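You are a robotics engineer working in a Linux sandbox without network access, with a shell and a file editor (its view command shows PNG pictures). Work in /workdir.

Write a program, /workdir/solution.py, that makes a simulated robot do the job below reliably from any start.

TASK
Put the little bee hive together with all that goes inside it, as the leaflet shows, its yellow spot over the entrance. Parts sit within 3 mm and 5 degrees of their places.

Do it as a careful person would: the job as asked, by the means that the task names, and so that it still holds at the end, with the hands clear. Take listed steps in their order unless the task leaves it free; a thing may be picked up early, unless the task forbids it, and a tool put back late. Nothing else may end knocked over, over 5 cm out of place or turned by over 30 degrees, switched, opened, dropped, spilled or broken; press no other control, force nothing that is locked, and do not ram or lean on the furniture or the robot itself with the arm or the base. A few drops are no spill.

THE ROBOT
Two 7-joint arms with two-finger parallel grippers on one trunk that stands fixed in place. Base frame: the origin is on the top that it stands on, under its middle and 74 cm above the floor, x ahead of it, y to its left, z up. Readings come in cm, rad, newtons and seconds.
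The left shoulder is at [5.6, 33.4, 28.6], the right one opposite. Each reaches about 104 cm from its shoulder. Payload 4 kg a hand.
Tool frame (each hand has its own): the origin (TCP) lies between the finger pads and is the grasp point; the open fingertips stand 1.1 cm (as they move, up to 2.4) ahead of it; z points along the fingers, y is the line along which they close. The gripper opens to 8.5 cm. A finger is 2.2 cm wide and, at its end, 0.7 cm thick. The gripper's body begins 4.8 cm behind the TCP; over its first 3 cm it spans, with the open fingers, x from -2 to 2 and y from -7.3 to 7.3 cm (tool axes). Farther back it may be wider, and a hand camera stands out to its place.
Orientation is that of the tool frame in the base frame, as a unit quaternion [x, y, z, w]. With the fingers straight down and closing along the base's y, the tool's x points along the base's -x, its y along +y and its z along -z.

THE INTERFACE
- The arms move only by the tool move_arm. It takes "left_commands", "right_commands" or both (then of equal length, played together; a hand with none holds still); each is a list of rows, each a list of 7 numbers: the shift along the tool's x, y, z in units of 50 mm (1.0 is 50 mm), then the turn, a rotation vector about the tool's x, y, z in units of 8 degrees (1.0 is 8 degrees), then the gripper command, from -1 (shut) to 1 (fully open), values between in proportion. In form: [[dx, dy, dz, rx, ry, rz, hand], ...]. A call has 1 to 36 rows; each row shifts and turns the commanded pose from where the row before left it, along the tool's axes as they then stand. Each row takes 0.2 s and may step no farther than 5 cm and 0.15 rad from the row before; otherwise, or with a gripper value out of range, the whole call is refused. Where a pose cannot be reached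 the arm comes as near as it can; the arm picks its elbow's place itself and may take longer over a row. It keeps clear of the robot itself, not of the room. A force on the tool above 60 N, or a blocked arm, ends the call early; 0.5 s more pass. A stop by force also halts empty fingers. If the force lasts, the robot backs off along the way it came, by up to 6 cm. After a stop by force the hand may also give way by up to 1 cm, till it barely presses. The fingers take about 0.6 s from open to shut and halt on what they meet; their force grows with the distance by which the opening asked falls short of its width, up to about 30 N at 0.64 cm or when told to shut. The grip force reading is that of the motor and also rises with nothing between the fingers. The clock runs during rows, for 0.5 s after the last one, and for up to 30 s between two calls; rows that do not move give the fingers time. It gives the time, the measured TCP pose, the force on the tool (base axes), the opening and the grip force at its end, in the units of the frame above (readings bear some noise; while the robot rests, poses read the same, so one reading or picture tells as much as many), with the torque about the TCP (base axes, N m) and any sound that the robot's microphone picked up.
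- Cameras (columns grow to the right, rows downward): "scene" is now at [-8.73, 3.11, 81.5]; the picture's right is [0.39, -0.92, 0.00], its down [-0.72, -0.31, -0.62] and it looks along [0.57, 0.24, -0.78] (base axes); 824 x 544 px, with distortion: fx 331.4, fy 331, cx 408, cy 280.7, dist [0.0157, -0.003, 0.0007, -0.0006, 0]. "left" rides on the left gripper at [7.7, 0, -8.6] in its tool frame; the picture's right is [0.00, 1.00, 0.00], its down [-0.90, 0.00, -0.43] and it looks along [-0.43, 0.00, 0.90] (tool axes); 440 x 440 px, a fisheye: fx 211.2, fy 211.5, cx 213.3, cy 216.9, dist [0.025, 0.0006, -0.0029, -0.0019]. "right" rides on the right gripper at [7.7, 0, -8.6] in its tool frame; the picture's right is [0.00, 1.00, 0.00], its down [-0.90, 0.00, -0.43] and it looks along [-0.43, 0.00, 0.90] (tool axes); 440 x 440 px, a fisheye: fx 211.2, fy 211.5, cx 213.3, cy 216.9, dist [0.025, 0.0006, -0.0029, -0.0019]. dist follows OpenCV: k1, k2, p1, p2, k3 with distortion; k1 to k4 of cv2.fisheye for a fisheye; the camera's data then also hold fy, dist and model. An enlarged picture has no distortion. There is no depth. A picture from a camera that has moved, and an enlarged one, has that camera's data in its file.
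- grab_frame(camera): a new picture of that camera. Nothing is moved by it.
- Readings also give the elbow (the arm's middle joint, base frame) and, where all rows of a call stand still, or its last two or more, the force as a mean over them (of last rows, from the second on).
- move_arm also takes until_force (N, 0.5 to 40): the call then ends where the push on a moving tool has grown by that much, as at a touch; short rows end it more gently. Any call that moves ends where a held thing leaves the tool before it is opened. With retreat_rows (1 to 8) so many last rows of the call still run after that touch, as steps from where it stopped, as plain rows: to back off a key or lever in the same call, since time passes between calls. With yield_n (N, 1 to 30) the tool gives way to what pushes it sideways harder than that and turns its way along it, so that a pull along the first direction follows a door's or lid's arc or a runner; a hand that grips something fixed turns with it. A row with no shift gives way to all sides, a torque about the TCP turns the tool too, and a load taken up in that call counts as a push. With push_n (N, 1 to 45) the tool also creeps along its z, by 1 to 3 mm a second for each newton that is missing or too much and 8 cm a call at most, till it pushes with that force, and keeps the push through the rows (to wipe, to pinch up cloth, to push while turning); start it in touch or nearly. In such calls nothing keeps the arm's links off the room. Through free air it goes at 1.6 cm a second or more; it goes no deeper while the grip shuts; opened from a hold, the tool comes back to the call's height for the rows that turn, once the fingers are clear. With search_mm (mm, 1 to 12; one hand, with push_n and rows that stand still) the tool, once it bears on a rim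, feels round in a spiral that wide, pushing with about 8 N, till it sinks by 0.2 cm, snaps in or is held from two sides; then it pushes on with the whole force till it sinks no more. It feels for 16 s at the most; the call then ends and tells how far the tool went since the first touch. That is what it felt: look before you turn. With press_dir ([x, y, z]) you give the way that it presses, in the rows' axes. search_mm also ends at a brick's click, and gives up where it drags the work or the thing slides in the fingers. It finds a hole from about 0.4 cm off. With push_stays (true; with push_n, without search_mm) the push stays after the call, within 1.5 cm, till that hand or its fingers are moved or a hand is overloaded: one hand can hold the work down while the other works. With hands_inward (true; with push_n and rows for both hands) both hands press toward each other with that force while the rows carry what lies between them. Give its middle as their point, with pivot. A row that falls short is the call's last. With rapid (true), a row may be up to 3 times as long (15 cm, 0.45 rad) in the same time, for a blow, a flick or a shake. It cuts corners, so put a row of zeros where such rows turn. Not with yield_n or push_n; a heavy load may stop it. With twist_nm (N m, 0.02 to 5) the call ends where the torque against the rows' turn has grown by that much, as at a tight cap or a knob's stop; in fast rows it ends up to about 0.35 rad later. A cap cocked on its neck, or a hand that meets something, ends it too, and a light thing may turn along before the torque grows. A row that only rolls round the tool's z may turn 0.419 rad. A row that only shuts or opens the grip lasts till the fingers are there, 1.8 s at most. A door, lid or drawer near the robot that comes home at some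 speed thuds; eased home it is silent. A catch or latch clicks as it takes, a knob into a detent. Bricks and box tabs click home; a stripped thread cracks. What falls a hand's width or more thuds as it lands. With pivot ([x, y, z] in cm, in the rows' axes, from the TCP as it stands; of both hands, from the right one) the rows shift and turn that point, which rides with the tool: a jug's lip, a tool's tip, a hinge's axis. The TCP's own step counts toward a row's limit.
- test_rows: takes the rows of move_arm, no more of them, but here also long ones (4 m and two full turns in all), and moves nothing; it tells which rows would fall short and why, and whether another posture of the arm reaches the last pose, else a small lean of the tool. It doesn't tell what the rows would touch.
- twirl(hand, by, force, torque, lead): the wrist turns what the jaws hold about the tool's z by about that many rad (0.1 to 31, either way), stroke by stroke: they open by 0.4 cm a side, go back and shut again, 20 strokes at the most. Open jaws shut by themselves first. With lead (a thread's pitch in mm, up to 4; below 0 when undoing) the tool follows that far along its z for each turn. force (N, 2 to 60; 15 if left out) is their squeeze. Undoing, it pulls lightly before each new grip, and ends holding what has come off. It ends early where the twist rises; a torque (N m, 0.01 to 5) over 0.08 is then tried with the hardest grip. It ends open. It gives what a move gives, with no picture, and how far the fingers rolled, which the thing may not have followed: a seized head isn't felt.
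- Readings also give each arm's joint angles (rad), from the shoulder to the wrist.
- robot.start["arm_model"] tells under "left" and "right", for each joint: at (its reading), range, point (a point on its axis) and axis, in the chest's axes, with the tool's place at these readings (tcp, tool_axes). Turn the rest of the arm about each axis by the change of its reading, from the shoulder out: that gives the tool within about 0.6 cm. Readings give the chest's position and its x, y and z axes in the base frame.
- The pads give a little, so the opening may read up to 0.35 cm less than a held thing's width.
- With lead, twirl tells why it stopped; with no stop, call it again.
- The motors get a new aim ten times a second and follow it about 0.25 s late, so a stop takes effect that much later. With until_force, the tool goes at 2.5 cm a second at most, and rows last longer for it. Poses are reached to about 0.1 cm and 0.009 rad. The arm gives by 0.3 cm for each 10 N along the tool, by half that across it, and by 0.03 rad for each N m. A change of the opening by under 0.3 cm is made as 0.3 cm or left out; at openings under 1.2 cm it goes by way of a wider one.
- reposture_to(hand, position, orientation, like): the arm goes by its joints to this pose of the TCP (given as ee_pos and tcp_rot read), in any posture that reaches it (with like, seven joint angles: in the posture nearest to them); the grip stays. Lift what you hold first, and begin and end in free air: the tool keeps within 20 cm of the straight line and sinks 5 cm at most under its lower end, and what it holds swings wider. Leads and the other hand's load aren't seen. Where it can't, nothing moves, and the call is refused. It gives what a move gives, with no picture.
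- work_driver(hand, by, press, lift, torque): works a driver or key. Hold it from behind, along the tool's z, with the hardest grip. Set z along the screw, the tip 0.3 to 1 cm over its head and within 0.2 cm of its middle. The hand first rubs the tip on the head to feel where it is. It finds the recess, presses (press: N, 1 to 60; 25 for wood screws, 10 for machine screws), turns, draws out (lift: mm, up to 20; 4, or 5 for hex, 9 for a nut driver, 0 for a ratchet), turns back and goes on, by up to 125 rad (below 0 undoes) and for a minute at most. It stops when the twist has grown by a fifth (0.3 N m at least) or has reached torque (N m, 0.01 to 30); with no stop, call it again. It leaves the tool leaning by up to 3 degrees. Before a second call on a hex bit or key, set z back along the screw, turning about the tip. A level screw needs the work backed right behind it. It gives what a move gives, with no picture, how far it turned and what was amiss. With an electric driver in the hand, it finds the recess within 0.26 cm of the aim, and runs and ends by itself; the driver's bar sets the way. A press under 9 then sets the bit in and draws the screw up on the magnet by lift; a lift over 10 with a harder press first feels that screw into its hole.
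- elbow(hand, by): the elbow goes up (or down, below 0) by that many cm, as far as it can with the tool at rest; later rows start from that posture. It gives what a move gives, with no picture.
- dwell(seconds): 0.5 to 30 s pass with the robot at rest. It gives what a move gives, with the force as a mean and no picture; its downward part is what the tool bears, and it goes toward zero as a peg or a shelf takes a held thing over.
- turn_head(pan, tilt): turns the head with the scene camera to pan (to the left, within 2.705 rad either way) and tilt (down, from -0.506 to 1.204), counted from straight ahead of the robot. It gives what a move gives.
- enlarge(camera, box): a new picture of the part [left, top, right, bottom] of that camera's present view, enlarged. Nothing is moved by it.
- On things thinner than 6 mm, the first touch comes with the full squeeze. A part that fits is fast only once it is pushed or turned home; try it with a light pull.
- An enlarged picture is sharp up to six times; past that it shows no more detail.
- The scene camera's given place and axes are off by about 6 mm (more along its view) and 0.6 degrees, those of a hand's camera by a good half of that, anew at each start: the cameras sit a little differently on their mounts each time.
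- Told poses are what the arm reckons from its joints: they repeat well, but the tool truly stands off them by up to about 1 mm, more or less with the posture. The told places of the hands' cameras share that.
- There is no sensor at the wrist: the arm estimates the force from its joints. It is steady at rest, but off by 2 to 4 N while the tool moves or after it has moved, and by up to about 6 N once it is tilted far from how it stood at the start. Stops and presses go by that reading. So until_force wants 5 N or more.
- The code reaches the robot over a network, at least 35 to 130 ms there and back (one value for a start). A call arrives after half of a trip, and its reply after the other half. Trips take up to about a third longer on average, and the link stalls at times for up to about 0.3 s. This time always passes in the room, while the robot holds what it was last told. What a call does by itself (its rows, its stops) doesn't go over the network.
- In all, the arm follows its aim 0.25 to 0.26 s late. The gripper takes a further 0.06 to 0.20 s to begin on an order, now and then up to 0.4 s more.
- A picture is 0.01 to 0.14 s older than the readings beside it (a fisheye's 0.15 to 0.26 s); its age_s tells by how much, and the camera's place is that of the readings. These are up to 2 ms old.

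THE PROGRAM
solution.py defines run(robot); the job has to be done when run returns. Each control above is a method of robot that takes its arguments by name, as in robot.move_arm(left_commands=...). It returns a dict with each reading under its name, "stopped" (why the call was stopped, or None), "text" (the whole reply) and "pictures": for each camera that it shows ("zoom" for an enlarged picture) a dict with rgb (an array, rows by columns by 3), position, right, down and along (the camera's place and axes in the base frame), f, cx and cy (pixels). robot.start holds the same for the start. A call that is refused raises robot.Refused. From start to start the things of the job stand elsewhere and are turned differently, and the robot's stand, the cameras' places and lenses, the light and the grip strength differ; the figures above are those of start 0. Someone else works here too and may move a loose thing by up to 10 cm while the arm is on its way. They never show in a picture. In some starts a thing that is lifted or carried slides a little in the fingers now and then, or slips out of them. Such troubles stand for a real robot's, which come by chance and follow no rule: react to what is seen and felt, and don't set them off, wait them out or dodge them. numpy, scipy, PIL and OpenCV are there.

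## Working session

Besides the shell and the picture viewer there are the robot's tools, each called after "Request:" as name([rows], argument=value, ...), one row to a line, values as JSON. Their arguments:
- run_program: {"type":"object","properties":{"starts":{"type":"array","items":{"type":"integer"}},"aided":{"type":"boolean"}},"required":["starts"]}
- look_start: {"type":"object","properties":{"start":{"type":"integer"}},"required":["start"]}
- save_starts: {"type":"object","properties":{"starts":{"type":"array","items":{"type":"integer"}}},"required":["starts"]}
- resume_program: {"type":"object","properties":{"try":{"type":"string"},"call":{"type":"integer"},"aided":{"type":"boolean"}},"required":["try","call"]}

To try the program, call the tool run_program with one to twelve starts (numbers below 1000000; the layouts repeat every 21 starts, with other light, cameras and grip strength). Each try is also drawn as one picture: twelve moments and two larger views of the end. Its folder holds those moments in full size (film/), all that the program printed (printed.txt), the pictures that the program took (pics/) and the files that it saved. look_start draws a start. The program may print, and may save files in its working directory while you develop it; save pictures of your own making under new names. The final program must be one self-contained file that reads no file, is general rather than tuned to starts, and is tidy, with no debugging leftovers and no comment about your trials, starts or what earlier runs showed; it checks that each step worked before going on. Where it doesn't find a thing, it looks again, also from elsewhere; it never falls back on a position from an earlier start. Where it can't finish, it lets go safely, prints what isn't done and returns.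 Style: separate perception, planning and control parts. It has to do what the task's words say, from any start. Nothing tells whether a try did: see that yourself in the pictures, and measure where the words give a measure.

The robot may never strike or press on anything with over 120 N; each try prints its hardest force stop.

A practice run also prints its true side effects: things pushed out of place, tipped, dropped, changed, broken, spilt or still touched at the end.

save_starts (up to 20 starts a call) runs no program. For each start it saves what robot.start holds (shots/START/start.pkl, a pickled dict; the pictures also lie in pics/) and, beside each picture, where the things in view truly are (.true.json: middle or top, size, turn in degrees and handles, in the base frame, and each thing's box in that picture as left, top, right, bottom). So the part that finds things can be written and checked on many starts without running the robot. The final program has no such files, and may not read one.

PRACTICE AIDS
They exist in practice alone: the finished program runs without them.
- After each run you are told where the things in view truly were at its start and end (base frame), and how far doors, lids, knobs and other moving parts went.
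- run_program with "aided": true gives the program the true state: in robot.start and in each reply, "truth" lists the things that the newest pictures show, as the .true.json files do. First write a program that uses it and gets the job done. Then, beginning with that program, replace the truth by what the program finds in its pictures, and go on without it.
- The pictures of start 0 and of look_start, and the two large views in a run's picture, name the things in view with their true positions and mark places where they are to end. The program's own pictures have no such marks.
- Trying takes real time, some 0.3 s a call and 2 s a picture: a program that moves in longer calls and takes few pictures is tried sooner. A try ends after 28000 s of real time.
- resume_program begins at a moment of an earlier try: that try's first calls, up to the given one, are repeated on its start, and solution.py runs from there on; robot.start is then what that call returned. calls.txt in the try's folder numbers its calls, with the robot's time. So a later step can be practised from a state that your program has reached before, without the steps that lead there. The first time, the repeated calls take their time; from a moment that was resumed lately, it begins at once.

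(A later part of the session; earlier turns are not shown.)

```bash
cd /workdir; cat dev/geo.py dev/pmodel.py
```

```text
import numpy as np, cv2, pickle, glob, os
from scipy.spatial import ConvexHull
from scipy.spatial.transform import Rotation as Rot

def pose(p=(0,0,0),R=None):
    T=np.eye(4);T[:3,3]=p
    if R is not None: T[:3,:3]=R.as_matrix() if isinstance(R,Rot) else R
    return T
def twist(v):
    return pose(v[:3],cv2.Rodrigues(np.asarray(v[3:6],float))[0])
def inv(T):
    return pose(-T[:3,:3].T@T[:3,3],T[:3,:3].T)
def apply(T,P):
    return P@T[:3,:3].T+T[:3,3]

class View:
    def __init__(s,pic,cam=None):
        s.rgb=pic['rgb'];s.cam=cam
        R=Rot.from_matrix(np.c_[pic['right'],pic['down'],pic['along']]).as_matrix()
        s.told=pose(pic['position'],R);s.T=s.told
        s.f=np.array([pic['f'],pic.get('fy',pic['f'])]);s.c=np.array([pic['cx'],pic['cy']])
        s.model=pic.get('model');s.k=pic.get('dist')
    def pixels(s,P):
        x,y,z=P[...,0],P[...,1],P[...,2];k=s.k
        if s.model=='fisheye':
            r=np.hypot(x,y)+1e-9;t=np.arctan2(r,z);t2=t*t
            g=t*(1+t2*(k[0]+t2*(k[1]+t2*(k[2]+t2*k[3]))))/r
            g=np.where(t>1.3,1e3,g)
            x,y=x*g,y*g
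        else:
            z=np.maximum(z,1e-3);x,y=x/z,y/z
            if s.model=='radial':
                r2=np.minimum(x*x+y*y,4);g=1+k[0]*r2+k[1]*r2**2+k[4]*r2**3
                x,y=x*g+2*k[2]*x*y+k[3]*(r2+2*x*x),y*g+k[2]*(r2+2*y*y)+2*k[3]*x*y
        return np.stack([x,y],-1)*s.f+s.c
    def project(s,P): return s.pixels(apply(inv(s.T),np.asarray(P,float)))
    def rays(s,uv):
        m=(np.asarray(uv,float)-s.c)/s.f;k=s.k
        if s.model=='fisheye':
            r=np.linalg.norm(m,axis=-1,keepdims=True)+1e-9;t=r.copy()
            for _ in range(5):
                t2=np.minimum(t*t,2.2);t=r/(1+t2*(k[0]+t2*(k[1]+t2*(k[2]+t2*k[3]))))
            d=np.concatenate([m/r*np.sin(t),np.cos(t)],-1)
        else:
            d=np.concatenate([m,np.ones_like(m[...,:1])],-1)
            if s.model=='radial':
                for _ in range(4): d[...,:2]+=(uv-s.pixels(d))/s.f
            d/=np.linalg.norm(d,axis=-1,keepdims=True)
        return d@s.T[:3,:3].T

def sample(img,uv):
    uv=np.asarray(uv,np.float32);sh=uv.shape[:-1];n=int(np.prod(sh));w=1024
    buf=np.zeros(((n+w-1)//w*w,2),np.float32);buf[:n]=uv.reshape(-1,2)
    out=cv2.remap(img,buf.reshape(-1,w,2),None,cv2.INTER_LINEAR,borderMode=cv2.BORDER_REPLICATE)
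    return out.reshape((-1,)+img.shape[2:])[:n].reshape(sh+img.shape[2:])

def load(name,run='005'):
    f=glob.glob(f'/workdir/runs/{run}_*/{name}.pkl')[0]
    pic=pickle.load(open(f,'rb'));v=View(pic);v.name=run+name
    p=pic['position'];r=pic['reading']
    v.cam='scene' if p[2]>70 else min(('left','right'),key=lambda h:np.linalg.norm(p-r[h+'_ee_pos']))
    v.reading=r
    return v
def ortho(v,o,a,b,ra,rb,scale=50):
    o,a,b=[np.array(q,float) for q in(o,a,b)]
    A,B=np.meshgrid(np.arange(ra[0],ra[1],1/scale),np.arange(rb[1],rb[0],-1/scale))
    im=sample(v.rgb,v.project(o+A[...,None]*a+B[...,None]*b))[...,::-1].copy()
    for t in range(int(np.ceil(ra[0])),int(ra[1])+1):
        u=int((t-ra[0])*scale);cv2.putText(im,str(t),(u-5,14),0,.42,(255,0,255),1)
        for q in range(int(np.ceil(rb[0])),int(rb[1])+1):
            w=int((rb[1]-q)*scale);cv2.drawMarker(im,(u,w),(255,0,255),cv2.MARKER_CROSS,5)
    for q in range(int(np.ceil(rb[0])),int(rb[1])+1): cv2.putText(im,str(q),(2,int((rb[1]-q)*scale)+4),0,.42,(255,0,255),1)
    return im

def box(x,y,z,mat):
    return np.array([[a,b,c] for a in x for b in y for c in z],float),mat
def pm(h,c=0): return (c-h,c+h)
def drum(r0,r1,z,mat,at=(0,0),n=24):
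    a=np.arange(n)*2*np.pi/n
    return np.array([[at[0]+r*np.cos(t),at[1]+r*np.sin(t),h] for r,h in zip((r0,r1),z) for t in a]),mat
def rounded(hx,hy,h,r,mat):
    dirs=[d/np.linalg.norm(d) for d in np.array([[1,0,0],[0,1,0],[0,0,1],[1,1,0],[1,0,1],[0,1,1]],float)]
    half=np.array([hx,hy,h/2])
    return np.array([(half-r+r*d)*(a,b,c)+(0,0,h/2) for a in(-1,1) for b in(-1,1) for c in(-1,1) for d in dirs]),mat

class Shape:
    def __init__(s,solids,step=0.3):
        s.verts=np.concatenate([v for v,_ in solids]);s.mats=[m for _,m in solids]
        planes=[];E=[];off=0
        for k,(v,m) in enumerate(solids):
            h=ConvexHull(v);eq=h.equations
            planes.append(eq[np.unique(eq.round(4)+0.0,axis=0,return_index=True)[1]])
            for f,(tri,nb) in enumerate(zip(h.simplices,h.neighbors)):
                for c,g in enumerate(nb):
                    if g>f and eq[f,:3]@eq[g,:3]<0.9995:
                        i,j=np.delete(tri,c);n=max(1,int(round(np.linalg.norm(v[i]-v[j])/step)))
                        for t in (np.arange(n)+.5)/n: E.append([off+i,off+j,t,k,*eq[f,:3],*eq[g,:3]])
            off+=len(v)
        s.planes=planes
        s.groups=[]
        for n in sorted({len(p) for p in planes}):
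            idx=[k for k,p in enumerate(planes) if len(p)==n]
            s.groups.append((np.array(idx),np.array([planes[k] for k in idx],np.float32)))
        E=np.array(E);s.i,s.j,s.t,s.k=E[:,0].astype(int),E[:,1].astype(int),E[:,2],E[:,3].astype(int)
        A,B=E[:,4:7],E[:,7:10];P=s.points(s.verts);e=0.03
        q1,q2,q3=s.inside(P+e*(A-B)),s.inside(P+e*(B-A)),s.inside(P+e*(A+B))
        mats=np.array(s.mats+[''])
        sharp=(A*B).sum(1)<0.8
        flush=((q1>=0)&(q1!=s.k)&(q2<0)&(q3<0)&(mats[q1]==mats[s.k]))|((q2>=0)&(q2!=s.k)&(q1<0)&(q3<0)&(mats[q2]==mats[s.k]))
        keep=~(flush&sharp)&~((q1>=0)&(q2>=0)&(q3>=0))
        s.i,s.j,s.t,s.k,s.A,s.B,s.sharp=s.i[keep],s.j[keep],s.t[keep],s.k[keep],A[keep],B[keep],sharp[keep]
        s.P=s.points(s.verts);D=s.verts[s.j]-s.verts[s.i];s.D=D/np.linalg.norm(D,axis=1)[:,None]
        s.centre=(s.verts.min(0)+s.verts.max(0))/2;s.radius=np.linalg.norm(s.verts-s.centre,axis=1).max()
    def points(s,V): return V[s.i]*(1-s.t[:,None])+V[s.j]*s.t[:,None]
    def inside(s,P):
        out=np.full(len(P),-1)
        for k,pl in enumerate(s.planes): out[(P@pl[:,:3].T+pl[:,3]).max(1)<0]=k
        return out
    def cast(s,o,d,shrink=0.0):
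        """distance along unit rays d from o to the shape"""
        t=np.full(len(d),np.inf,np.float32);c=s.centre-o
        near=np.flatnonzero((c@c-(d@c)**2<s.radius**2))
        if len(near)==0: return t
        dd=d[near].astype(np.float32)
        for idx,pl in s.groups:
            num=-(pl[...,:3]@o.astype(np.float32)+pl[...,3]+shrink).T[:,:,None]
            den=pl[...,:3].transpose(1,0,2)@dd.T
            den[np.abs(den)<1e-7]=1e-7
            r=num/den
            t0=np.where(den<0,r,0).max(0);t1=np.where(den>0,r,np.inf).min(0)
            t[near]=np.minimum(t[near],np.where(t0<t1,t0,np.inf).min(0))
        return t

def visible(view,shape,T,others):
    o=view.T[:3,3];ol=apply(inv(T),o);ray=shape.P-ol
    a,b=(ray*shape.A).sum(1)<0,(ray*shape.B).sum(1)<0
    idx=np.flatnonzero(np.where(shape.sharp,a|b,a!=b))
    P=apply(T,shape.P[idx]);uv=view.project(P);H,W=view.rgb.shape[:2]
    ok=(uv[:,0]>4)&(uv[:,1]>4)&(uv[:,0]<W-5)&(uv[:,1]<H-5)
    if view.model=='fisheye': ok&=np.linalg.norm(uv-view.c,axis=1)<225
    idx,P=idx[ok],P[ok]
    for sh,S in [(shape,T)]+others:
        if not len(idx): break
        I=inv(S);ol=apply(I,o);d=apply(I,P)-ol;L=np.linalg.norm(d,axis=1)
        ok=sh.cast(ol,d/L[:,None],0.002)>L-0.06
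        idx,P=idx[ok],P[ok]
    return idx

def profiles(view,P,D,reach):
    uv=view.project(P);t=view.project(P+0.02*D)-uv;t/=np.linalg.norm(t,axis=1)[:,None]+1e-9
    n=np.c_[-t[:,1],t[:,0]];d=np.arange(-reach-1,reach+1.01,0.5)
    if not hasattr(view,'soft'): view.soft=cv2.GaussianBlur(np.log(view.rgb.astype(np.float32)+25),(0,0),0.7)
    c=sum(sample(view.soft,uv[:,None]+n[:,None]*d[:,None]+t[:,None]*k) for k in(-2,0,2))/3
    g=np.linalg.norm(c[:,2:]-c[:,:-2],axis=2);d=d[1:-1]
    l,m,r=g[:,:-2],g[:,1:-1],g[:,2:]
    peak=(m>l)&(m>=r)&(m>0.02)
    pos=d[1:-1]+0.25*(l-r)/np.minimum(l-2*m+r,-1e-6)
    w=np.where(peak,m/(m+0.08),0)**2
    top=np.argsort(-w,axis=1)[:,:6]
    return uv,n,np.take_along_axis(np.where(peak,pos,0),top,1),np.take_along_axis(w,top,1)

def assign(cur,pos,w,sig):
    p=w*np.exp(-0.5*((pos-cur[:,None])/sig)**2);s=p.sum(1)
    return (p*pos).sum(1)/(s+1e-12)-cur,s/(s+0.1)

FINGER=None
def gripper(width):
    h=width/2;S=[]
    for sg in(-1,1):
        S.append(box(pm(1.25),(sg*(h-0.1),sg*(h+0.9)),(-3.2,2.5-1.25*(width/8.5)**2),'hand'))
        S.append((np.array([[x,sg*y,z] for x in pm(2.0) for y,z in[(h,-1.6),(h+3.2,-1.6),(7.4,-7),(0,-7),(max(h-2.2,0),-4.2)]]),'hand'))
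    S.append(box(pm(2.2),pm(4.4),(-14,-4.8),'hand'))
    return Shape(S,5)
def draw(view,things,scale=1,others=[]):
    im=cv2.resize(view.rgb[...,::-1],None,fx=scale,fy=scale,interpolation=cv2.INTER_CUBIC)
    for k,(sh,T) in enumerate(things):
        idx=visible(view,sh,T,[t for j,t in enumerate(things) if j!=k]+others)
        for u in (view.project(apply(T,sh.P[idx]))+.5)*scale-.5: cv2.circle(im,tuple((u*16).round().astype(int)),14,(255,0,255),-1,cv2.LINE_AA,4)
    return im
from geo import *
DIM=dict(
 body=dict(skin=5.8,inner=5.2,end=8.3,n0=-6.75,pitch=2.7,nw=0.775,nd=1.0,g=3.05,gw=0.26,rail=0.3,rx=4.8,f=5.85,fw=0.775,railz=9.7),
 floor=dict(x0=-8.1,x1=8.5,hy=10.3,z1=1.0,z2=2.2,cx=-1.35,e0=-7.4,e1=-1.3,wall=1.2,cb=0.05,ct=0.75,cz=3.4,cth=0.4,sl=2.9,bl=5.0,f0=2.1,f1=7.0),
 crown=dict(z0=1.2,z1=1.7,wall=0.6,y1=-2.6,r1=0.7,y2=5.0,r2=1.2),
 roof=dict(hx=7.2,hy=10.3,z0=4.6,z1=5.2,gx=0.9,gy=5.9,inset=0.05),
 feeder=dict(hx=5.0,wall=0.2,lw=0.7,l0=6.0,l1=7.0),
 frame=dict(z0=8.6,sx=4.9,sw=0.5,sy=0.5,bz=0.5,by=0.5),
 excl=dict(z0=10.1,sw=1.0,bz=1.0),
 block=dict(nw=1.0,nz=0.7),
 fondant=dict(r=0.4),
 cork=dict(r0=1.1,r1=1.2,z=0.8,r2=1.6),
 plug=dict(r=1.1,z=2.4,rs=0.6),
 board=dict(rx=3.0,rw=0.5,sl=0.85,se=0.3,rz=2.0,y0=-41.5,y1=-17.0,hr=1.2,hz=3.5,px=8.5),
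)
def body(d):
    S=[box(pm(d['inner']),(s*d['end'],s*9.5),(0,10),'blue') for s in(-1,1)]
    cuts=[-9.5]+[d['n0']+k*d['pitch']+s*d['nw'] for k in range(4) for s in(-1,1)]+[d['f']-d['fw'],d['f']+d['fw'],9.5]
    for s in(-1,1):
        x=(s*d['inner'],s*d['skin'])
        S.append(box((s*d['skin'],s*6.4),pm(9.5),(0,10),'blue'))
        S.append(box(x,pm(9.5),(0,10-d['nd']),'wood'))
        S+=[box(x,cuts[k:k+2],(10-d['nd'],10),'wood') for k in range(0,len(cuts),2)]
        S+=[box((s*d['rx'],s*d['inner']),(d['g']+q*d['gw'],d['g']+q*(d['gw']+d['rail'])),(0,d['railz']),'wood') for q in(-1,1)]
    return S
def floor(d):
    cx=d['cx'];z=(d['z1'],d['z2']);w=d['wall']
    S=[box((d['x0'],d['x1']),pm(d['hy']),(0,d['z1']),'cream'),box((cx-6.4,cx-6.4+w),pm(9.5),z,'cream'),
       box((cx+6.4-w,cx+6.4),(-9.5,d['e0']),z,'cream'),box((cx+6.4-w,cx+6.4),(d['e1'],9.5),z,'cream')]
    S+=[box(pm(6.4-w,cx),(s*(9.5-w),s*9.5),z,'cream') for s in(-1,1)]
    sec=[(d['cb'],d['z2']),(d['ct'],d['cz']),(d['ct']+d['cth'],d['cz']-d['cth']*.5),(d['cb']+d['cth'],d['z2']-d['cth']*.5)]
    for s in(-1,1): S.append((np.array([[x,s*(9.5+o),h] for x in pm(d['sl'],cx) for o,h in sec]),'cream'))
    S.append((np.array([[cx-6.4-o,y,h] for y in pm(d['bl']) for o,h in sec]),'cream'))
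    S.append((np.array([[cx+6.4+o,y,h] for y in (d['f0'],d['f1']) for o,h in sec]),'cream'))
    return S
def crown(d):
    w=d['wall'];S=[box(pm(6.4),pm(9.5),(d['z0'],d['z1']),'ply')]
    for z in((0,d['z0']),(d['z1'],3.7)):
        for s in(-1,1): S+=[box((s*(6.4-w),s*6.4),pm(9.5),z,'wood'),box(pm(6.4-w),(s*(9.5-w),s*9.5),z,'wood')]
    S+=[drum(d['r'+k],d['r'+k],(d['z1']-.1,d['z1']+.01),'hole',(0,d['y'+k])) for k in'12']
    return S
def roof(d):
    return [box(pm(d['hx']-d['inset']),pm(d['hy']-d['inset']),(0,d['z0']),'cream'),box(pm(d['hx']),pm(d['hy']),(d['z0'],d['z1']),'tin'),box(pm(d['gx']),pm(d['gy']),(d['z1'],7.2),'cream')]
def feeder(d):
    h,w=d['hx'],d['wall'];S=[box(pm(h),pm(2.1),(0,w),'orange')]
    for s in(-1,1): S+=[box(pm(h),(s*(2.1-w),s*2.1),(w,7.5),'orange'),box((s*(h-w),s*h),pm(2.1-w),(w,7.5),'orange'),box((s*h,s*5.7),pm(d['lw']),(d['l0'],d['l1']),'orange')]
    return S
def frame(d):
    i=d['sx']-d['sw']
    return [box(pm(5.7),pm(.7),(d['z0'],10.1),'wood'),box(pm(i),pm(d['by']),(0,d['bz']),'wood'),box(pm(i),pm(.1),(d['bz'],d['z0']),'wax')]+[box((s*i,s*d['sx']),pm(d['sy']),(0,d['z0']),'wood') for s in(-1,1)]
def excl(d):
    i=5.1-d['sw']
    return [box(pm(5.1),pm(.2),(d['z0'],12.1),'green'),box(pm(i),pm(.2),(0,d['bz']),'green')]+[box((s*i,s*5.1),pm(.2),(0,d['z0']),'green') for s in(-1,1)]
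def block(d):
    return [box(pm(.6),pm(3),(d['nz'],1.4),'red')]+[box(pm(.6),(s*d['nw'],s*3),(0,d['nz']),'red') for s in(-1,1)]
def fondant(d): return [rounded(4.45,1.6,6.8,d['r'],'white')]
def cork(d): return [drum(d['r0'],d['r1'],(0,d['z']),'cork'),drum(d['r2'],d['r2'],(d['z'],2.1),'cork')]
def plug(d): return [drum(d['rs'],d['rs'],(0,d['z']),'yellow'),drum(d['r'],d['r'],(d['z'],3.8),'yellow')]
def board(d):
    S=[box(pm(16),pm(43),(0,.9),'board'),drum(d['hr'],d['hr'],(.9,d['hz']),'wood',(11.5,4))]
    cuts=[d['y0']]+[y+s*d['sl'] for y in(-39,-34,-29,-24) for s in(-1,1)]+[-19-d['se'],-19+d['se'],d['y1']]
    for s in(-1,1): S+=[box(pm(d['rw'],d['px']+s*d['rx']),cuts[k:k+2],(.9,.9+d['rz']),'wood') for k in range(0,len(cuts),2)]
    return S
PLACE=[('board',(63,13,0)),('body',(54.5,-14,.9)),('floor',(58.25,13,.9)),('crown',(72,45,.9)),('roof',(55,42,.9)),('feeder',(72,29,.9)),('excl',(71.5,-6,.9)),('block',(74.5,8.5,.9)),('fondant',(73,.5,.9)),('cork',(74.5,22.2,.9)),('plug',(74.5,17,1.1))]+[('frame',(71.5,y,.9)) for y in(-26,-21,-16,-11)]
```

```bash
cd /workdir; cat dev/e7.py; cat dev/fit2.py; cat dev/mont.py
```

```text
def tip(w): return np.sqrt(5.67**2-(w/2-.55)**2)-3.2
class B3(Bot2):
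    def truth(s,name):
        L=[t for t in s.last['truth'] if t['name']==name]
        return L
    def mv(s,h,p,R,step=4.5,w=None,settle=0,**kw):
        if w is not None: s.grip[h]=w/4.25-1
        for k in range(1+settle):
            rows=s.rows(h,p,R,step)+([[0,0,0,0,0,0,s.grip[h]]]*2 if settle else [])
            for i in range(0,len(rows),36):
                s.last=s.r.move_arm(**{h+'_commands':rows[i:i+36]},**kw)
                if s.last['stopped']: break
            q,Q=s.pose(h)
            if s.last['stopped'] or np.abs(q-p)[:2].max()<0.04: break
        if s.last['stopped'] or np.linalg.norm(q-p)>.3: print('   mv',s.last['time_s'],h,np.round(p,2),'->',q,s.last[h+'_ft_force'],s.last[h+'_grip_width'],s.last['stopped'])
        s.watch()
    def jaw(s,h,w):
        s.grip[h]=w/4.25-1;s.last=s.r.move_arm(**{h+'_commands':[[0,0,0,0,0,0,s.grip[h]]]})
        print('   jaw',w,s.last[h+'_grip_width'],s.last[h+'_grasp_force'],s.last[h+'_ft_force'],s.last['stopped'])
    held=None;prev=None;rel=None
    def watch(s):
        cur={}
        for t in s.last['truth']:
            k=t['name']
            while k in cur:k+='+'
            cur[k]=np.array(t['centre']+[t['yaw']/10,t['tilt']/10])
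        if s.prev:
            for k,v in cur.items():
                if k not in s.prev: continue
                if s.held and k.rstrip('+')==s.held[0]:
                    d=v-s.prev[k];d[:3]-=s.pose(s.held[1])[0]-s.tp[s.held[1]]
                    if np.abs(v-s.prev[k]).max()>.15 and np.abs(d).max()>.25: print('   SLID',s.last['time_s'],k,np.round(d,2),v)
                elif np.abs(v-s.prev[k]).max()>.35: print('   MOVED',s.last['time_s'],k,s.prev[k],v)
        s.prev=cur;s.tp={h:s.pose(h)[0] for h in('left','right')}
        for l in s.last['text'].split('\n'):
            if 'sound' in l or 'heard' in l: print('   ',l)
CEN={'hive body':(-8.5,-27),'crown board':(9,32)}
def run(robot):
    b=B3(robot)
    for h,sg in(('left',1),('right',-1)):
        p,R=b.pose(h);b.mv(h,[p[0],p[1],36],R);b.mv(h,[48,sg*36,36],R);b.post(h,[52,sg*38,34],ori(180,15))
    robot.turn_head(pan=0.2,tilt=0.85)
    def see(tag,name):
        b.last=dict(b.last,truth=robot.grab_frame(camera='scene')['truth']);L=b.truth(name)
        print('  ',tag,b.last['time_s'],[(t['centre'],t['yaw'],t['tilt']) for t in L]);return L
    def seeh(tag,name,h):
        L=b.truth(name)
        if tag=='placed': print('  ',tag,b.last['time_s'],[(t['centre'],t['yaw'],t['tilt']) for t in L])
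        return L
    L=see('board','hive roof')[0]['centre'];O=np.array([round(L[0])+8,round(L[1])-29,0.])
    H=O+[-6,0,0]
    def job(name,h,src,top,dst,dtop,w,depth,R,lift,drop=0,gap=1.0,F=7):
        print(name)
        z=R.apply([0,0,1]);src=np.array([O[0]+src[0],O[1]+src[1],top]);dst=np.array([H[0]+dst[0],H[1]+dst[1],dtop])
        off=np.array([0,0,-depth])-z*tip(w)
        cur=b.pose(h)[0];b.mv(h,[min(cur[0],60),cur[1],max(cur[2],24)],b.pose(h)[1],w=w+gap*2)
        b.mv(h,[min(src[0],62),src[1],24],R);b.mv(h,src+off+[-1,0,4],R);seeh('before',name,h)
        b.mv(h,src+off+[0,0,3],R)
        L=b.truth(name);mid=np.array([O[0]+CEN[name][0],O[1]+CEN[name][1]]) if name in CEN else src[:2]
        if L:
            t=min(L,key=lambda t:np.linalg.norm(t['centre'][:2]-mid));d=np.r_[t['centre'][:2]-mid,0]
            if np.linalg.norm(d)>.3: print('   retarget',d,t);src=src+d;b.mv(h,src+off+[0,0,3],R)
        b.mv(h,src+off,R,1,settle=1,until_force=10)
        if name=='fondant block':
            for ww in(3.6,3.25,2.95): b.jaw(h,ww)
        else: b.jaw(h,0)
        b.watch();b.held=(name,h)
        b.mv(h,src+off+[0,0,3],R,1);seeh('lifted',name,h)
        b.mv(h,src+off+[-lift*.3,0,lift],R,2)
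        hz=max((dst+off)[2]+lift,(src+off)[2]+lift) if 0 else None
        return src,dst,off
    def put(name,h,dst,off,R,high,w,drop=0,F=7,rel=.4):
        p=b.pose(h)[0];zt=max(p[2],(dst+off)[2]+high)
        b.mv(h,[min(p[0],O[0]+1),p[1],zt],R,2)
        b.mv(h,[*(dst+off)[:2],zt],R,2.5);b.mv(h,dst+off+[0,0,high],R,1,settle=1);seeh('hover',name,h)
        if high>4: b.mv(h,dst+off+[0,0,1.2],R,.5,until_force=F);
        if not b.last['stopped']:
            if high>4: b.mv(h,dst+off+[0,0,1.0],R,.5,settle=1)
            b.mv(h,dst+off+[0,0,drop-.1],R,.15,until_force=F)
        print('   down to',b.pose(h)[0]-dst-off,b.last[h+'_ft_force'])
        b.jaw(h,w+rel);b.watch();b.held=None;p=b.pose(h)[0];b.mv(h,p+[0,0,3],R,.8);b.mv(h,p+[0,0,8],R,w=8.5);seeh('placed',name,h);print('   want',dst)
    def park(h):
        p,R=b.pose(h);b.mv(h,[min(p[0],56),p[1],max(p[2],28)],R);b.mv(h,[52,(48 if h=='left' else -30),28],ori(180,15))
    R=ori(270,0,-22);s,d,o=job('entrance block','left',(11.5,-4.5),2.3,(5.8,-4.45),3.5,1.2,.8,R,5);put('entrance block','left',d,o,R,2,1.2,rel=.6);park('left')
    R=ori(90,0,0);s,d,o=job('hive body','right',(-8.5-5.8,-27),10.9,(-5.8,0),13.5,1.2,2.8,R,5);put('hive body','right',d,o,R,2,1.2,rel=1)
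    R=ori(180,18);s,d,o=job('queen excluder','right',(8.5,-19),13,(0,3.08),14.2,.4,.7,R,4);put('queen excluder','right',d,o,R,12,.4,drop=.4,rel=.6)
    for k in range(4):
        s,d,o=job('wax frame','right',(8.5,-24-5*k),11,(0,1.3-2.7*k),14.3,1.4,.8,R,4,gap=.6);put('wax frame','right',d,o,R,10,1.4,drop=.9 if k==0 else .45)
    park('right')
    R=ori(180,5);s,d,o=job('frame feeder','left',(9,16),8.4,(0,5.95),14.3,4.2,.7,R,4,gap=.6);put('frame feeder','left',d,o,R,8,4.2,drop=.8,rel=.6)
    R=ori(180,15);s,d,o=job('fondant block','left',(10,-12.5),7.7,(0,5.95),13.9,3.2,1.2,R,4,gap=.7);put('fondant block','left',d,o,R,8,3.2,drop=2.0,rel=.6)
    R=ori(270,0,0);s,d,o=job('crown board','left',(9-6.1,32),4.6,(-6.1,0),17.2,.6,1.7,R,8,gap=.7);put('crown board','left',d,o,R,2,.6,rel=1)
    R=ori(180,15);s,d,o=job('feed hole cork','left',(11.5,9.2),3,(0,5),16.6,3.2,.9,R,4,gap=.5);put('feed hole cork','left',d,o,R,3.5,3.2,rel=.6,F=15)
    s,d,o=job('queen cell plug','left',(11.5,4),4.9,(0,-2.75),16.6,2.2,.9,R,4,gap=.6);put('queen cell plug','left',d,o,R,5,2.2,rel=.6,F=15)
    R=ori(270,0,0);s,d,o=job('hive roof','left',(-8,29),8.1,(0,0),19.8,1.75,1.7,R,5);put('hive roof','left',d,o,R,5.5,1.75,rel=1)
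    park('left');see('end','hive roof')
from fit1 import *
V=all_views();st=state()
st['dim']['feeder'].update(l0=6.7,l1=7.5)
st['dim']['floor'].update(x1=8.75,hy=10.5,z1=1.1,z2=2.4)
free=list(st['dim'])
fit(V,st,.6,free,[.25,.15,.1],False)
fit(V,st,.4,free,[.15,.1,.05],True)
fit(V,st,.25,free,[.08,.05,.03],True)
fit(V,st,.2,free,[.05,.03,.02],True)
report(st)
for g,x in st['grp'].items(): print(g,x[:3],np.degrees(x[3:]))
show(st,['005'+n for n in'g_f1 g_f2 g_f3 t_floor e2_floor n_b1 n_b3 q_b1 q_b2 p_b1 m_ex i_feed'.split()])
import sys,cv2,numpy as np
def mont(files,out='/tmp/m.png',cols=3,H=None):
    ims=[cv2.imread(f) if isinstance(f,str) else f for f in files]
    if H: ims=[cv2.resize(i,(int(i.shape[1]*H/i.shape[0]),H),interpolation=cv2.INTER_CUBIC if H>i.shape[0] else cv2.INTER_AREA) for i in ims]
    h=max(i.shape[0] for i in ims);w=max(i.shape[1] for i in ims)
    rows=(len(ims)+cols-1)//cols
    o=np.zeros((rows*h,cols*w,3),np.uint8)
    for k,i in enumerate(ims):
        o[k//cols*h:k//cols*h+i.shape[0],k%cols*w:k%cols*w+i.shape[1]]=i
    cv2.imwrite(out,o)
if __name__=='__main__':
    mont(sys.argv[4:],sys.argv[1],int(sys.argv[2]),int(sys.argv[3]))
```

```bash
cd /workdir; cat dev/fit1.py; ls runs/005_start0 | head -150; ls runs/008_start0/pics | head -80; ls shots/3 shots/3/pics
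```

```text
from pmodel import *
import pmodel,sys,copy,time
from mont import mont
np.set_printoptions(precision=3,suppress=True,linewidth=160)
def all_views():
    V=[]
    for run in('004','005'):
        for f in sorted(glob.glob(f'/workdir/runs/{run}_*/*.pkl')):
            n=os.path.basename(f)[:-4]
            if n[:2] in('lf','lg'): continue
            v=load(n,run)
            if v.f[0]<150: continue
            v.grp=run+n.split('_')[0]
            V.append(v)
    return V
G=gripper(8.5)
def hands(v):
    return [(G,pose(v.reading[h+'_ee_pos'],Rot.from_quat(v.reading[h+'_tcp_rot']))) for h in('left','right')]
def state():
    if os.path.exists('state.pkl'): return pickle.load(open('state.pkl','rb'))
    return dict(dim=copy.deepcopy(DIM),cam={c:np.zeros(6) for c in('left','right','scene')},grp={})
def setT(v,st): v.T=v.told@twist(st['cam'][v.cam]+st['grp'].get(v.grp,np.zeros(6)))
def build(st,step=.3):
    sh={k:Shape(getattr(pmodel,k)(st['dim'][k]),step) for k in st['dim']}
    return sh,[(sh[k],pose(p)) for k,p in PLACE]
def fit(V,st,reach_cm,free,sigs,usegrp=True,only=None):
    sh,things=build(st)
    keys=[(k,p) for k in free for p in st['dim'][k]]
    dV={}
    for k,p in keys:
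        d=dict(st['dim'][k]);d[p]+=1e-3
        dV[k,p]=(sh[k].points(np.concatenate([v for v,_ in getattr(pmodel,k)(d)]))-sh[k].P)/1e-3
    cams=list(st['cam']);grps=sorted({v.grp for v in V})
    N=len(keys)+6*len(cams)+6*len(grps);obs=[]
    for v in V:
        setT(v,st)
        for j,(k,p) in enumerate(PLACE):
            if only and k not in only: continue
            s,T=things[j]
            idx=visible(v,s,T,things[:j]+things[j+1:]+hands(v))
            if len(idx)<5: continue
            P=apply(T,s.P[idx]);scale=v.f[0]/np.linalg.norm(P-v.T[:3,3],axis=1).mean()
            uv,n,pos,w=profiles(v,P,s.D[idx],int(max(3,reach_cm*scale)))
            Pc=apply(inv(v.T),P);Jc=np.stack([((v.pixels(Pc+1e-3*e)-uv)*n).sum(1)/1e-3 for e in np.eye(3)],1)
            Jcam=-np.c_[Jc,np.cross(Pc,Jc)];Jw=Jc@v.T[:3,:3].T
            cols=[i for i,(kk,pp) in enumerate(keys) if kk==k]
            J=np.c_[np.array([(dV[keys[i]][idx]*Jw).sum(1) for i in cols]).reshape(len(cols),len(idx)).T,Jcam,Jcam]
            cols+=list(len(keys)+6*cams.index(v.cam)+np.arange(6))+list(len(keys)+6*len(cams)+6*grps.index(v.grp)+np.arange(6))
            obs.append((np.array(cols),J,pos,w,scale))
    x=np.zeros(N)
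    pr=np.r_[np.full(len(keys),1/.3**2),np.tile([1/.4**2]*3+[1/.01**2]*3,len(cams)),np.tile([1/.01**2]*3+[1/.0003**2]*3,len(grps))*(1 if usegrp else 1e4)]
    x0=np.r_[np.zeros(len(keys)),np.concatenate([st['cam'][c] for c in cams]),np.concatenate([st['grp'].get(g,np.zeros(6)) for g in grps])]
    for sg in sigs:
        for it in range(5):
            H=np.diag(pr);b=-pr*(x+x0);tot=0;cnt=0
            for cols,J,pos,w,scale in obs:
                sig=max(.8,sg*scale)
                r,ww=assign(J@x[cols],pos,w,sig);tot+=ww.sum();cnt+=len(ww);ww=ww/sig**2*.2
                H[np.ix_(cols,cols)]+=J.T@(J*ww[:,None]);b[cols]+=J.T@(ww*r)
            x+=np.linalg.solve(H,b)
    print('inl',tot/cnt,cnt)
    for i,(k,p) in enumerate(keys): st['dim'][k][p]+=x[i]
    for i,c in enumerate(cams): st['cam'][c]=st['cam'][c]+x[len(keys)+6*i:][:6]
    for i,g in enumerate(grps): st['grp'][g]=st['grp'].get(g,np.zeros(6))+x[len(keys)+6*len(cams)+6*i:][:6]
    pickle.dump(st,open('state.pkl','wb'))
def report(st):
    print(st['cam'])
    for k,d in st['dim'].items(): print(k,{p:round(float(x),3) for p,x in d.items()})
def show(st,names,cols=4,scale=1,out='/tmp/m.png'):
    sh,things=build(st,.25);ims=[]
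    for n in names:
        v=load(n[3:],n[:3]);v.grp=n.split('_')[0];setT(v,st);ims.append(draw(v,things,scale,hands(v)))
    mont(ims,out,cols)
if __name__=='__main__':
    V=all_views();st=state();t=time.time()
    fit(V,st,.8,[],[.4,.25,.15],False);print(st['cam'],time.time()-t)
    fit(V,st,.4,[],[.2,.1,.05],False);print(st['cam'])
    show(st,['005'+n for n in'b_blk b_pc b_feed g_floor e2_feed n_body l_crown l_roof m_ex p_floor s_fr26 o_body'.split()])
a.pkl
a.png
a_blk.pkl
a_blk.png
a_feed.pkl
a_feed.png
a_floor.pkl
a_floor.png
a_fond.pkl
a_fond.png
a_pc.pkl
a_pc.png
b.pkl
b.png
b_blk.pkl
b_blk.png
b_ex.pkl
b_ex.png
b_feed.pkl
b_feed.png
b_fond.pkl
b_fond.png
b_pc.pkl
b_pc.png
c.pkl
c.png
c_crown.pkl
c_crown.png
c_feed.pkl
c_feed.png
calls.txt
d.pkl
d.png
d_crown.pkl
d_crown.png
d_roof.pkl
d_roof.png
e.pkl
e.png
e2.pkl
e2.png
e2_blk.pkl
e2_blk.png
e2_crown.pkl
e2_crown.png
e2_feed.pkl
e2_feed.png
e2_floor.pkl
e2_floor.png
e2_pc.pkl
e2_pc.png
e2_roof.pkl
e2_roof.png
e_crown.pkl
e_crown.png
e_feed.pkl
e_feed.png
e_floor.pkl
e_floor.png
e_roof.pkl
e_roof.png
f.pkl
f.png
f_blk.pkl
f_blk.png
f_feed.pkl
f_feed.png
f_floor.pkl
f_floor.png
f_pc.pkl
f_pc.png
film
film.png
g.pkl
g.png
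g_f1.pkl
g_f1.png
g_f2.pkl
g_f2.png
g_f3.pkl
g_f3.png
g_f4.pkl
g_f4.png
g_floor.pkl
g_floor.png
h.pkl
h.png
h_blk.pkl
h_blk.png
h_feed.pkl
h_feed.png
h_floor.pkl
h_floor.png
h_pc.pkl
h_pc.png
i.pkl
i.png
i_blk.pkl
i_blk.png
i_crown.pkl
i_crown.png
i_feed.pkl
i_feed.png
i_pc.pkl
i_pc.png
j.pkl
j.png
j_crown.pkl
j_crown.png
j_feed.pkl
j_feed.png
j_roof.pkl
j_roof.png
k.pkl
k.png
k_crown.pkl
k_crown.png
k_roof.pkl
k_roof.png
l.pkl
l.png
l_crown.pkl
l_crown.png
l_roof.pkl
l_roof.png
m.pkl
m.png
m_body.pkl
m_body.png
m_ex.pkl
m_ex.png
m_fond.pkl
m_fond.png
n.pkl
n.png
n_b1.pkl
n_b1.png
n_b2.pkl
n_b2.png
n_b3.pkl
n_b3.png
n_b4.pkl
n_b4.png
n_body.pkl
n_body.png
o.pkl
o.png
o_body.pkl
o_body.png
o_ex.pkl
000_left.json
000_left.png
000_right.json
000_right.png
000_scene.json
000_scene.png
010_scene.json
010_scene.png
015_left.json
015_left.png
022_left.json
022_left.png
029_left.json
029_left.png
035_left.json
035_left.png
043_right.json
043_right.png
047_right.json
047_right.png
055_right.json
055_right.png
061_right.json
061_right.png
066_right.json
066_right.png
072_right.json
072_right.png
081_right.json
081_right.png
090_right.json
090_right.png
094_right.json
094_right.png
100_right.json
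100_right.png
108_right.json
108_right.png
116_right.json
116_right.png
121_right.json
121_right.png
128_right.json
128_right.png
135_right.json
135_right.png
143_right.json
143_right.png
147_right.json
147_right.png
153_right.json
153_right.png
162_right.json
162_right.png
171_right.json
171_right.png
175_right.json
175_right.png
182_right.json
182_right.png
188_right.json
188_right.png
196_right.json
196_right.png
203_left.json
203_left.png
209_left.json
209_left.png
215_left.json
215_left.png
223_left.json
223_left.png
227_left.json
227_left.png
234_left.json
234_left.png
240_left.json
240_left.png
246_left.json
246_left.png
shots/3:
pics
start.pkl

shots/3/pics:
000_left.json
000_left.png
000_left.true.json
000_right.json
000_right.png
000_right.true.json
000_scene.json
000_scene.png
000_scene.true.json
```

View /workdir/start0/pics/000_scene.png

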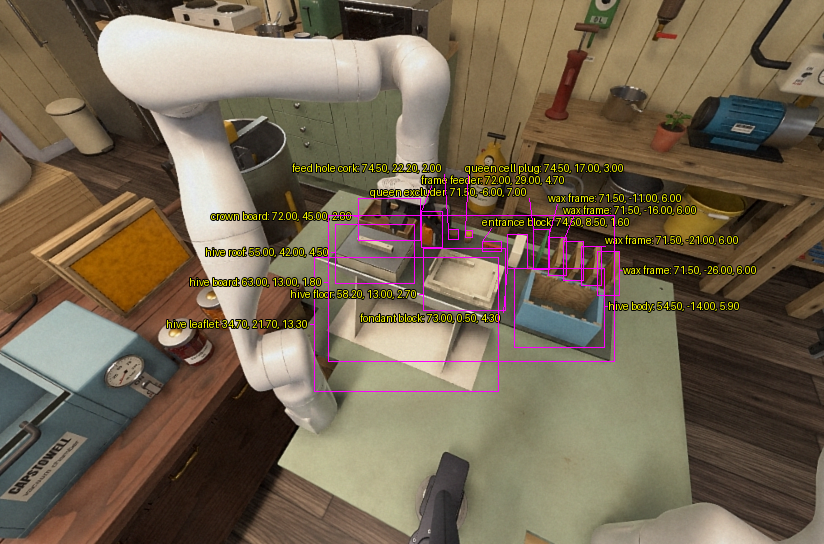

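```bash
cd /workdir/runs/008_start0/pics; python3 /workdir/dev/mont.py /tmp/m.png 4 440 022_left.png 029_left.png 047_right.png 055_right.png 066_right.png 072_right.png 081_right.png 090_right.png 100_right.png 108_right.png 116_right.png 128_right.png; ls | tail -50 | grep png | tr '\n' ' '
```

```text
203_left.png 209_left.png 215_left.png 223_left.png 227_left.png 234_left.png 240_left.png 246_left.png 250_left.png 256_left.png 262_left.png 267_left.png 272_left.png 276_left.png 283_left.png 289_left.png 293_left.png 298_left.png 306_left.png 316_left.png 321_left.png 325_left.png 330_left.png 338_left.png 341_scene.png 
```

View /tmp/m.png

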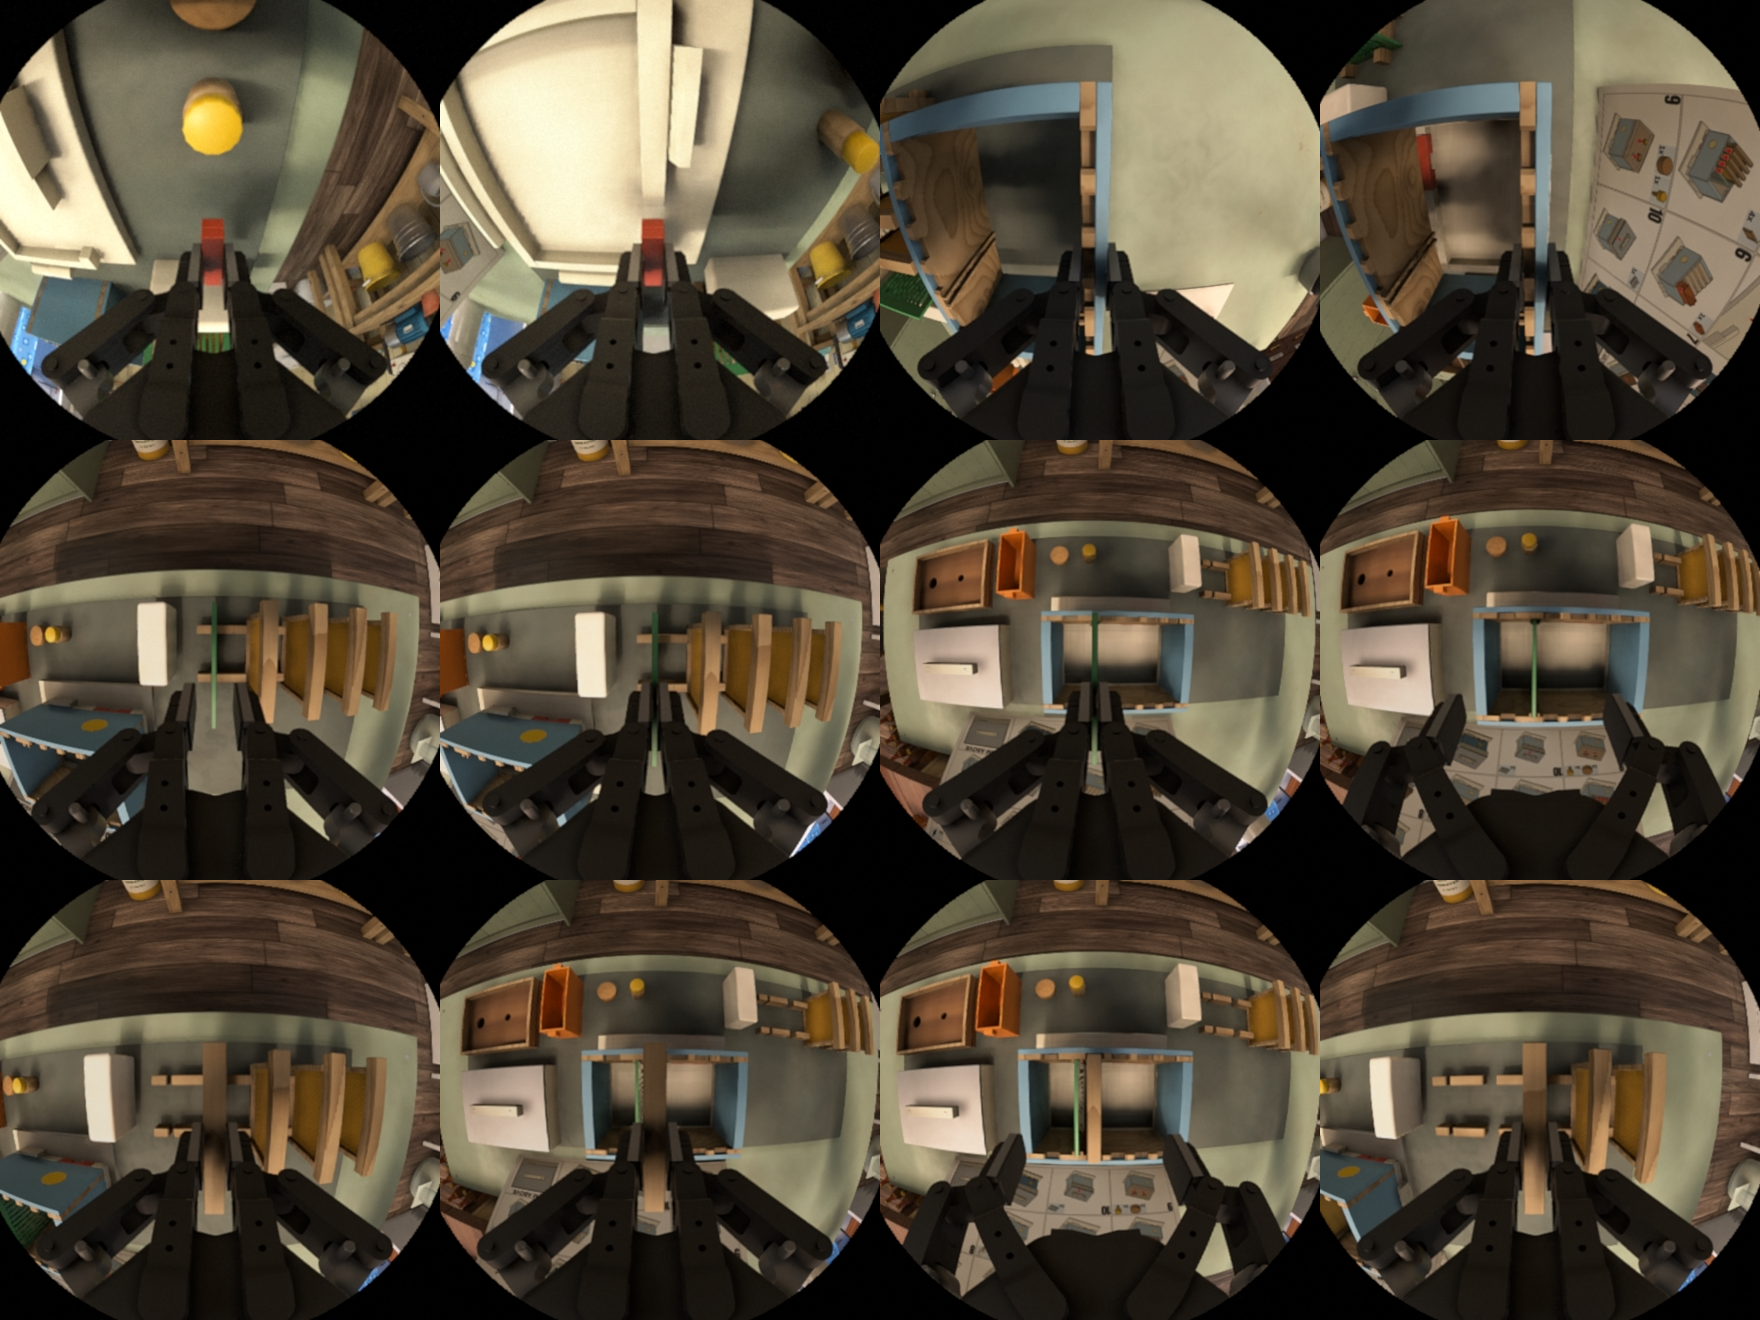

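View /workdir/runs/008_start0/pics/010_scene.png

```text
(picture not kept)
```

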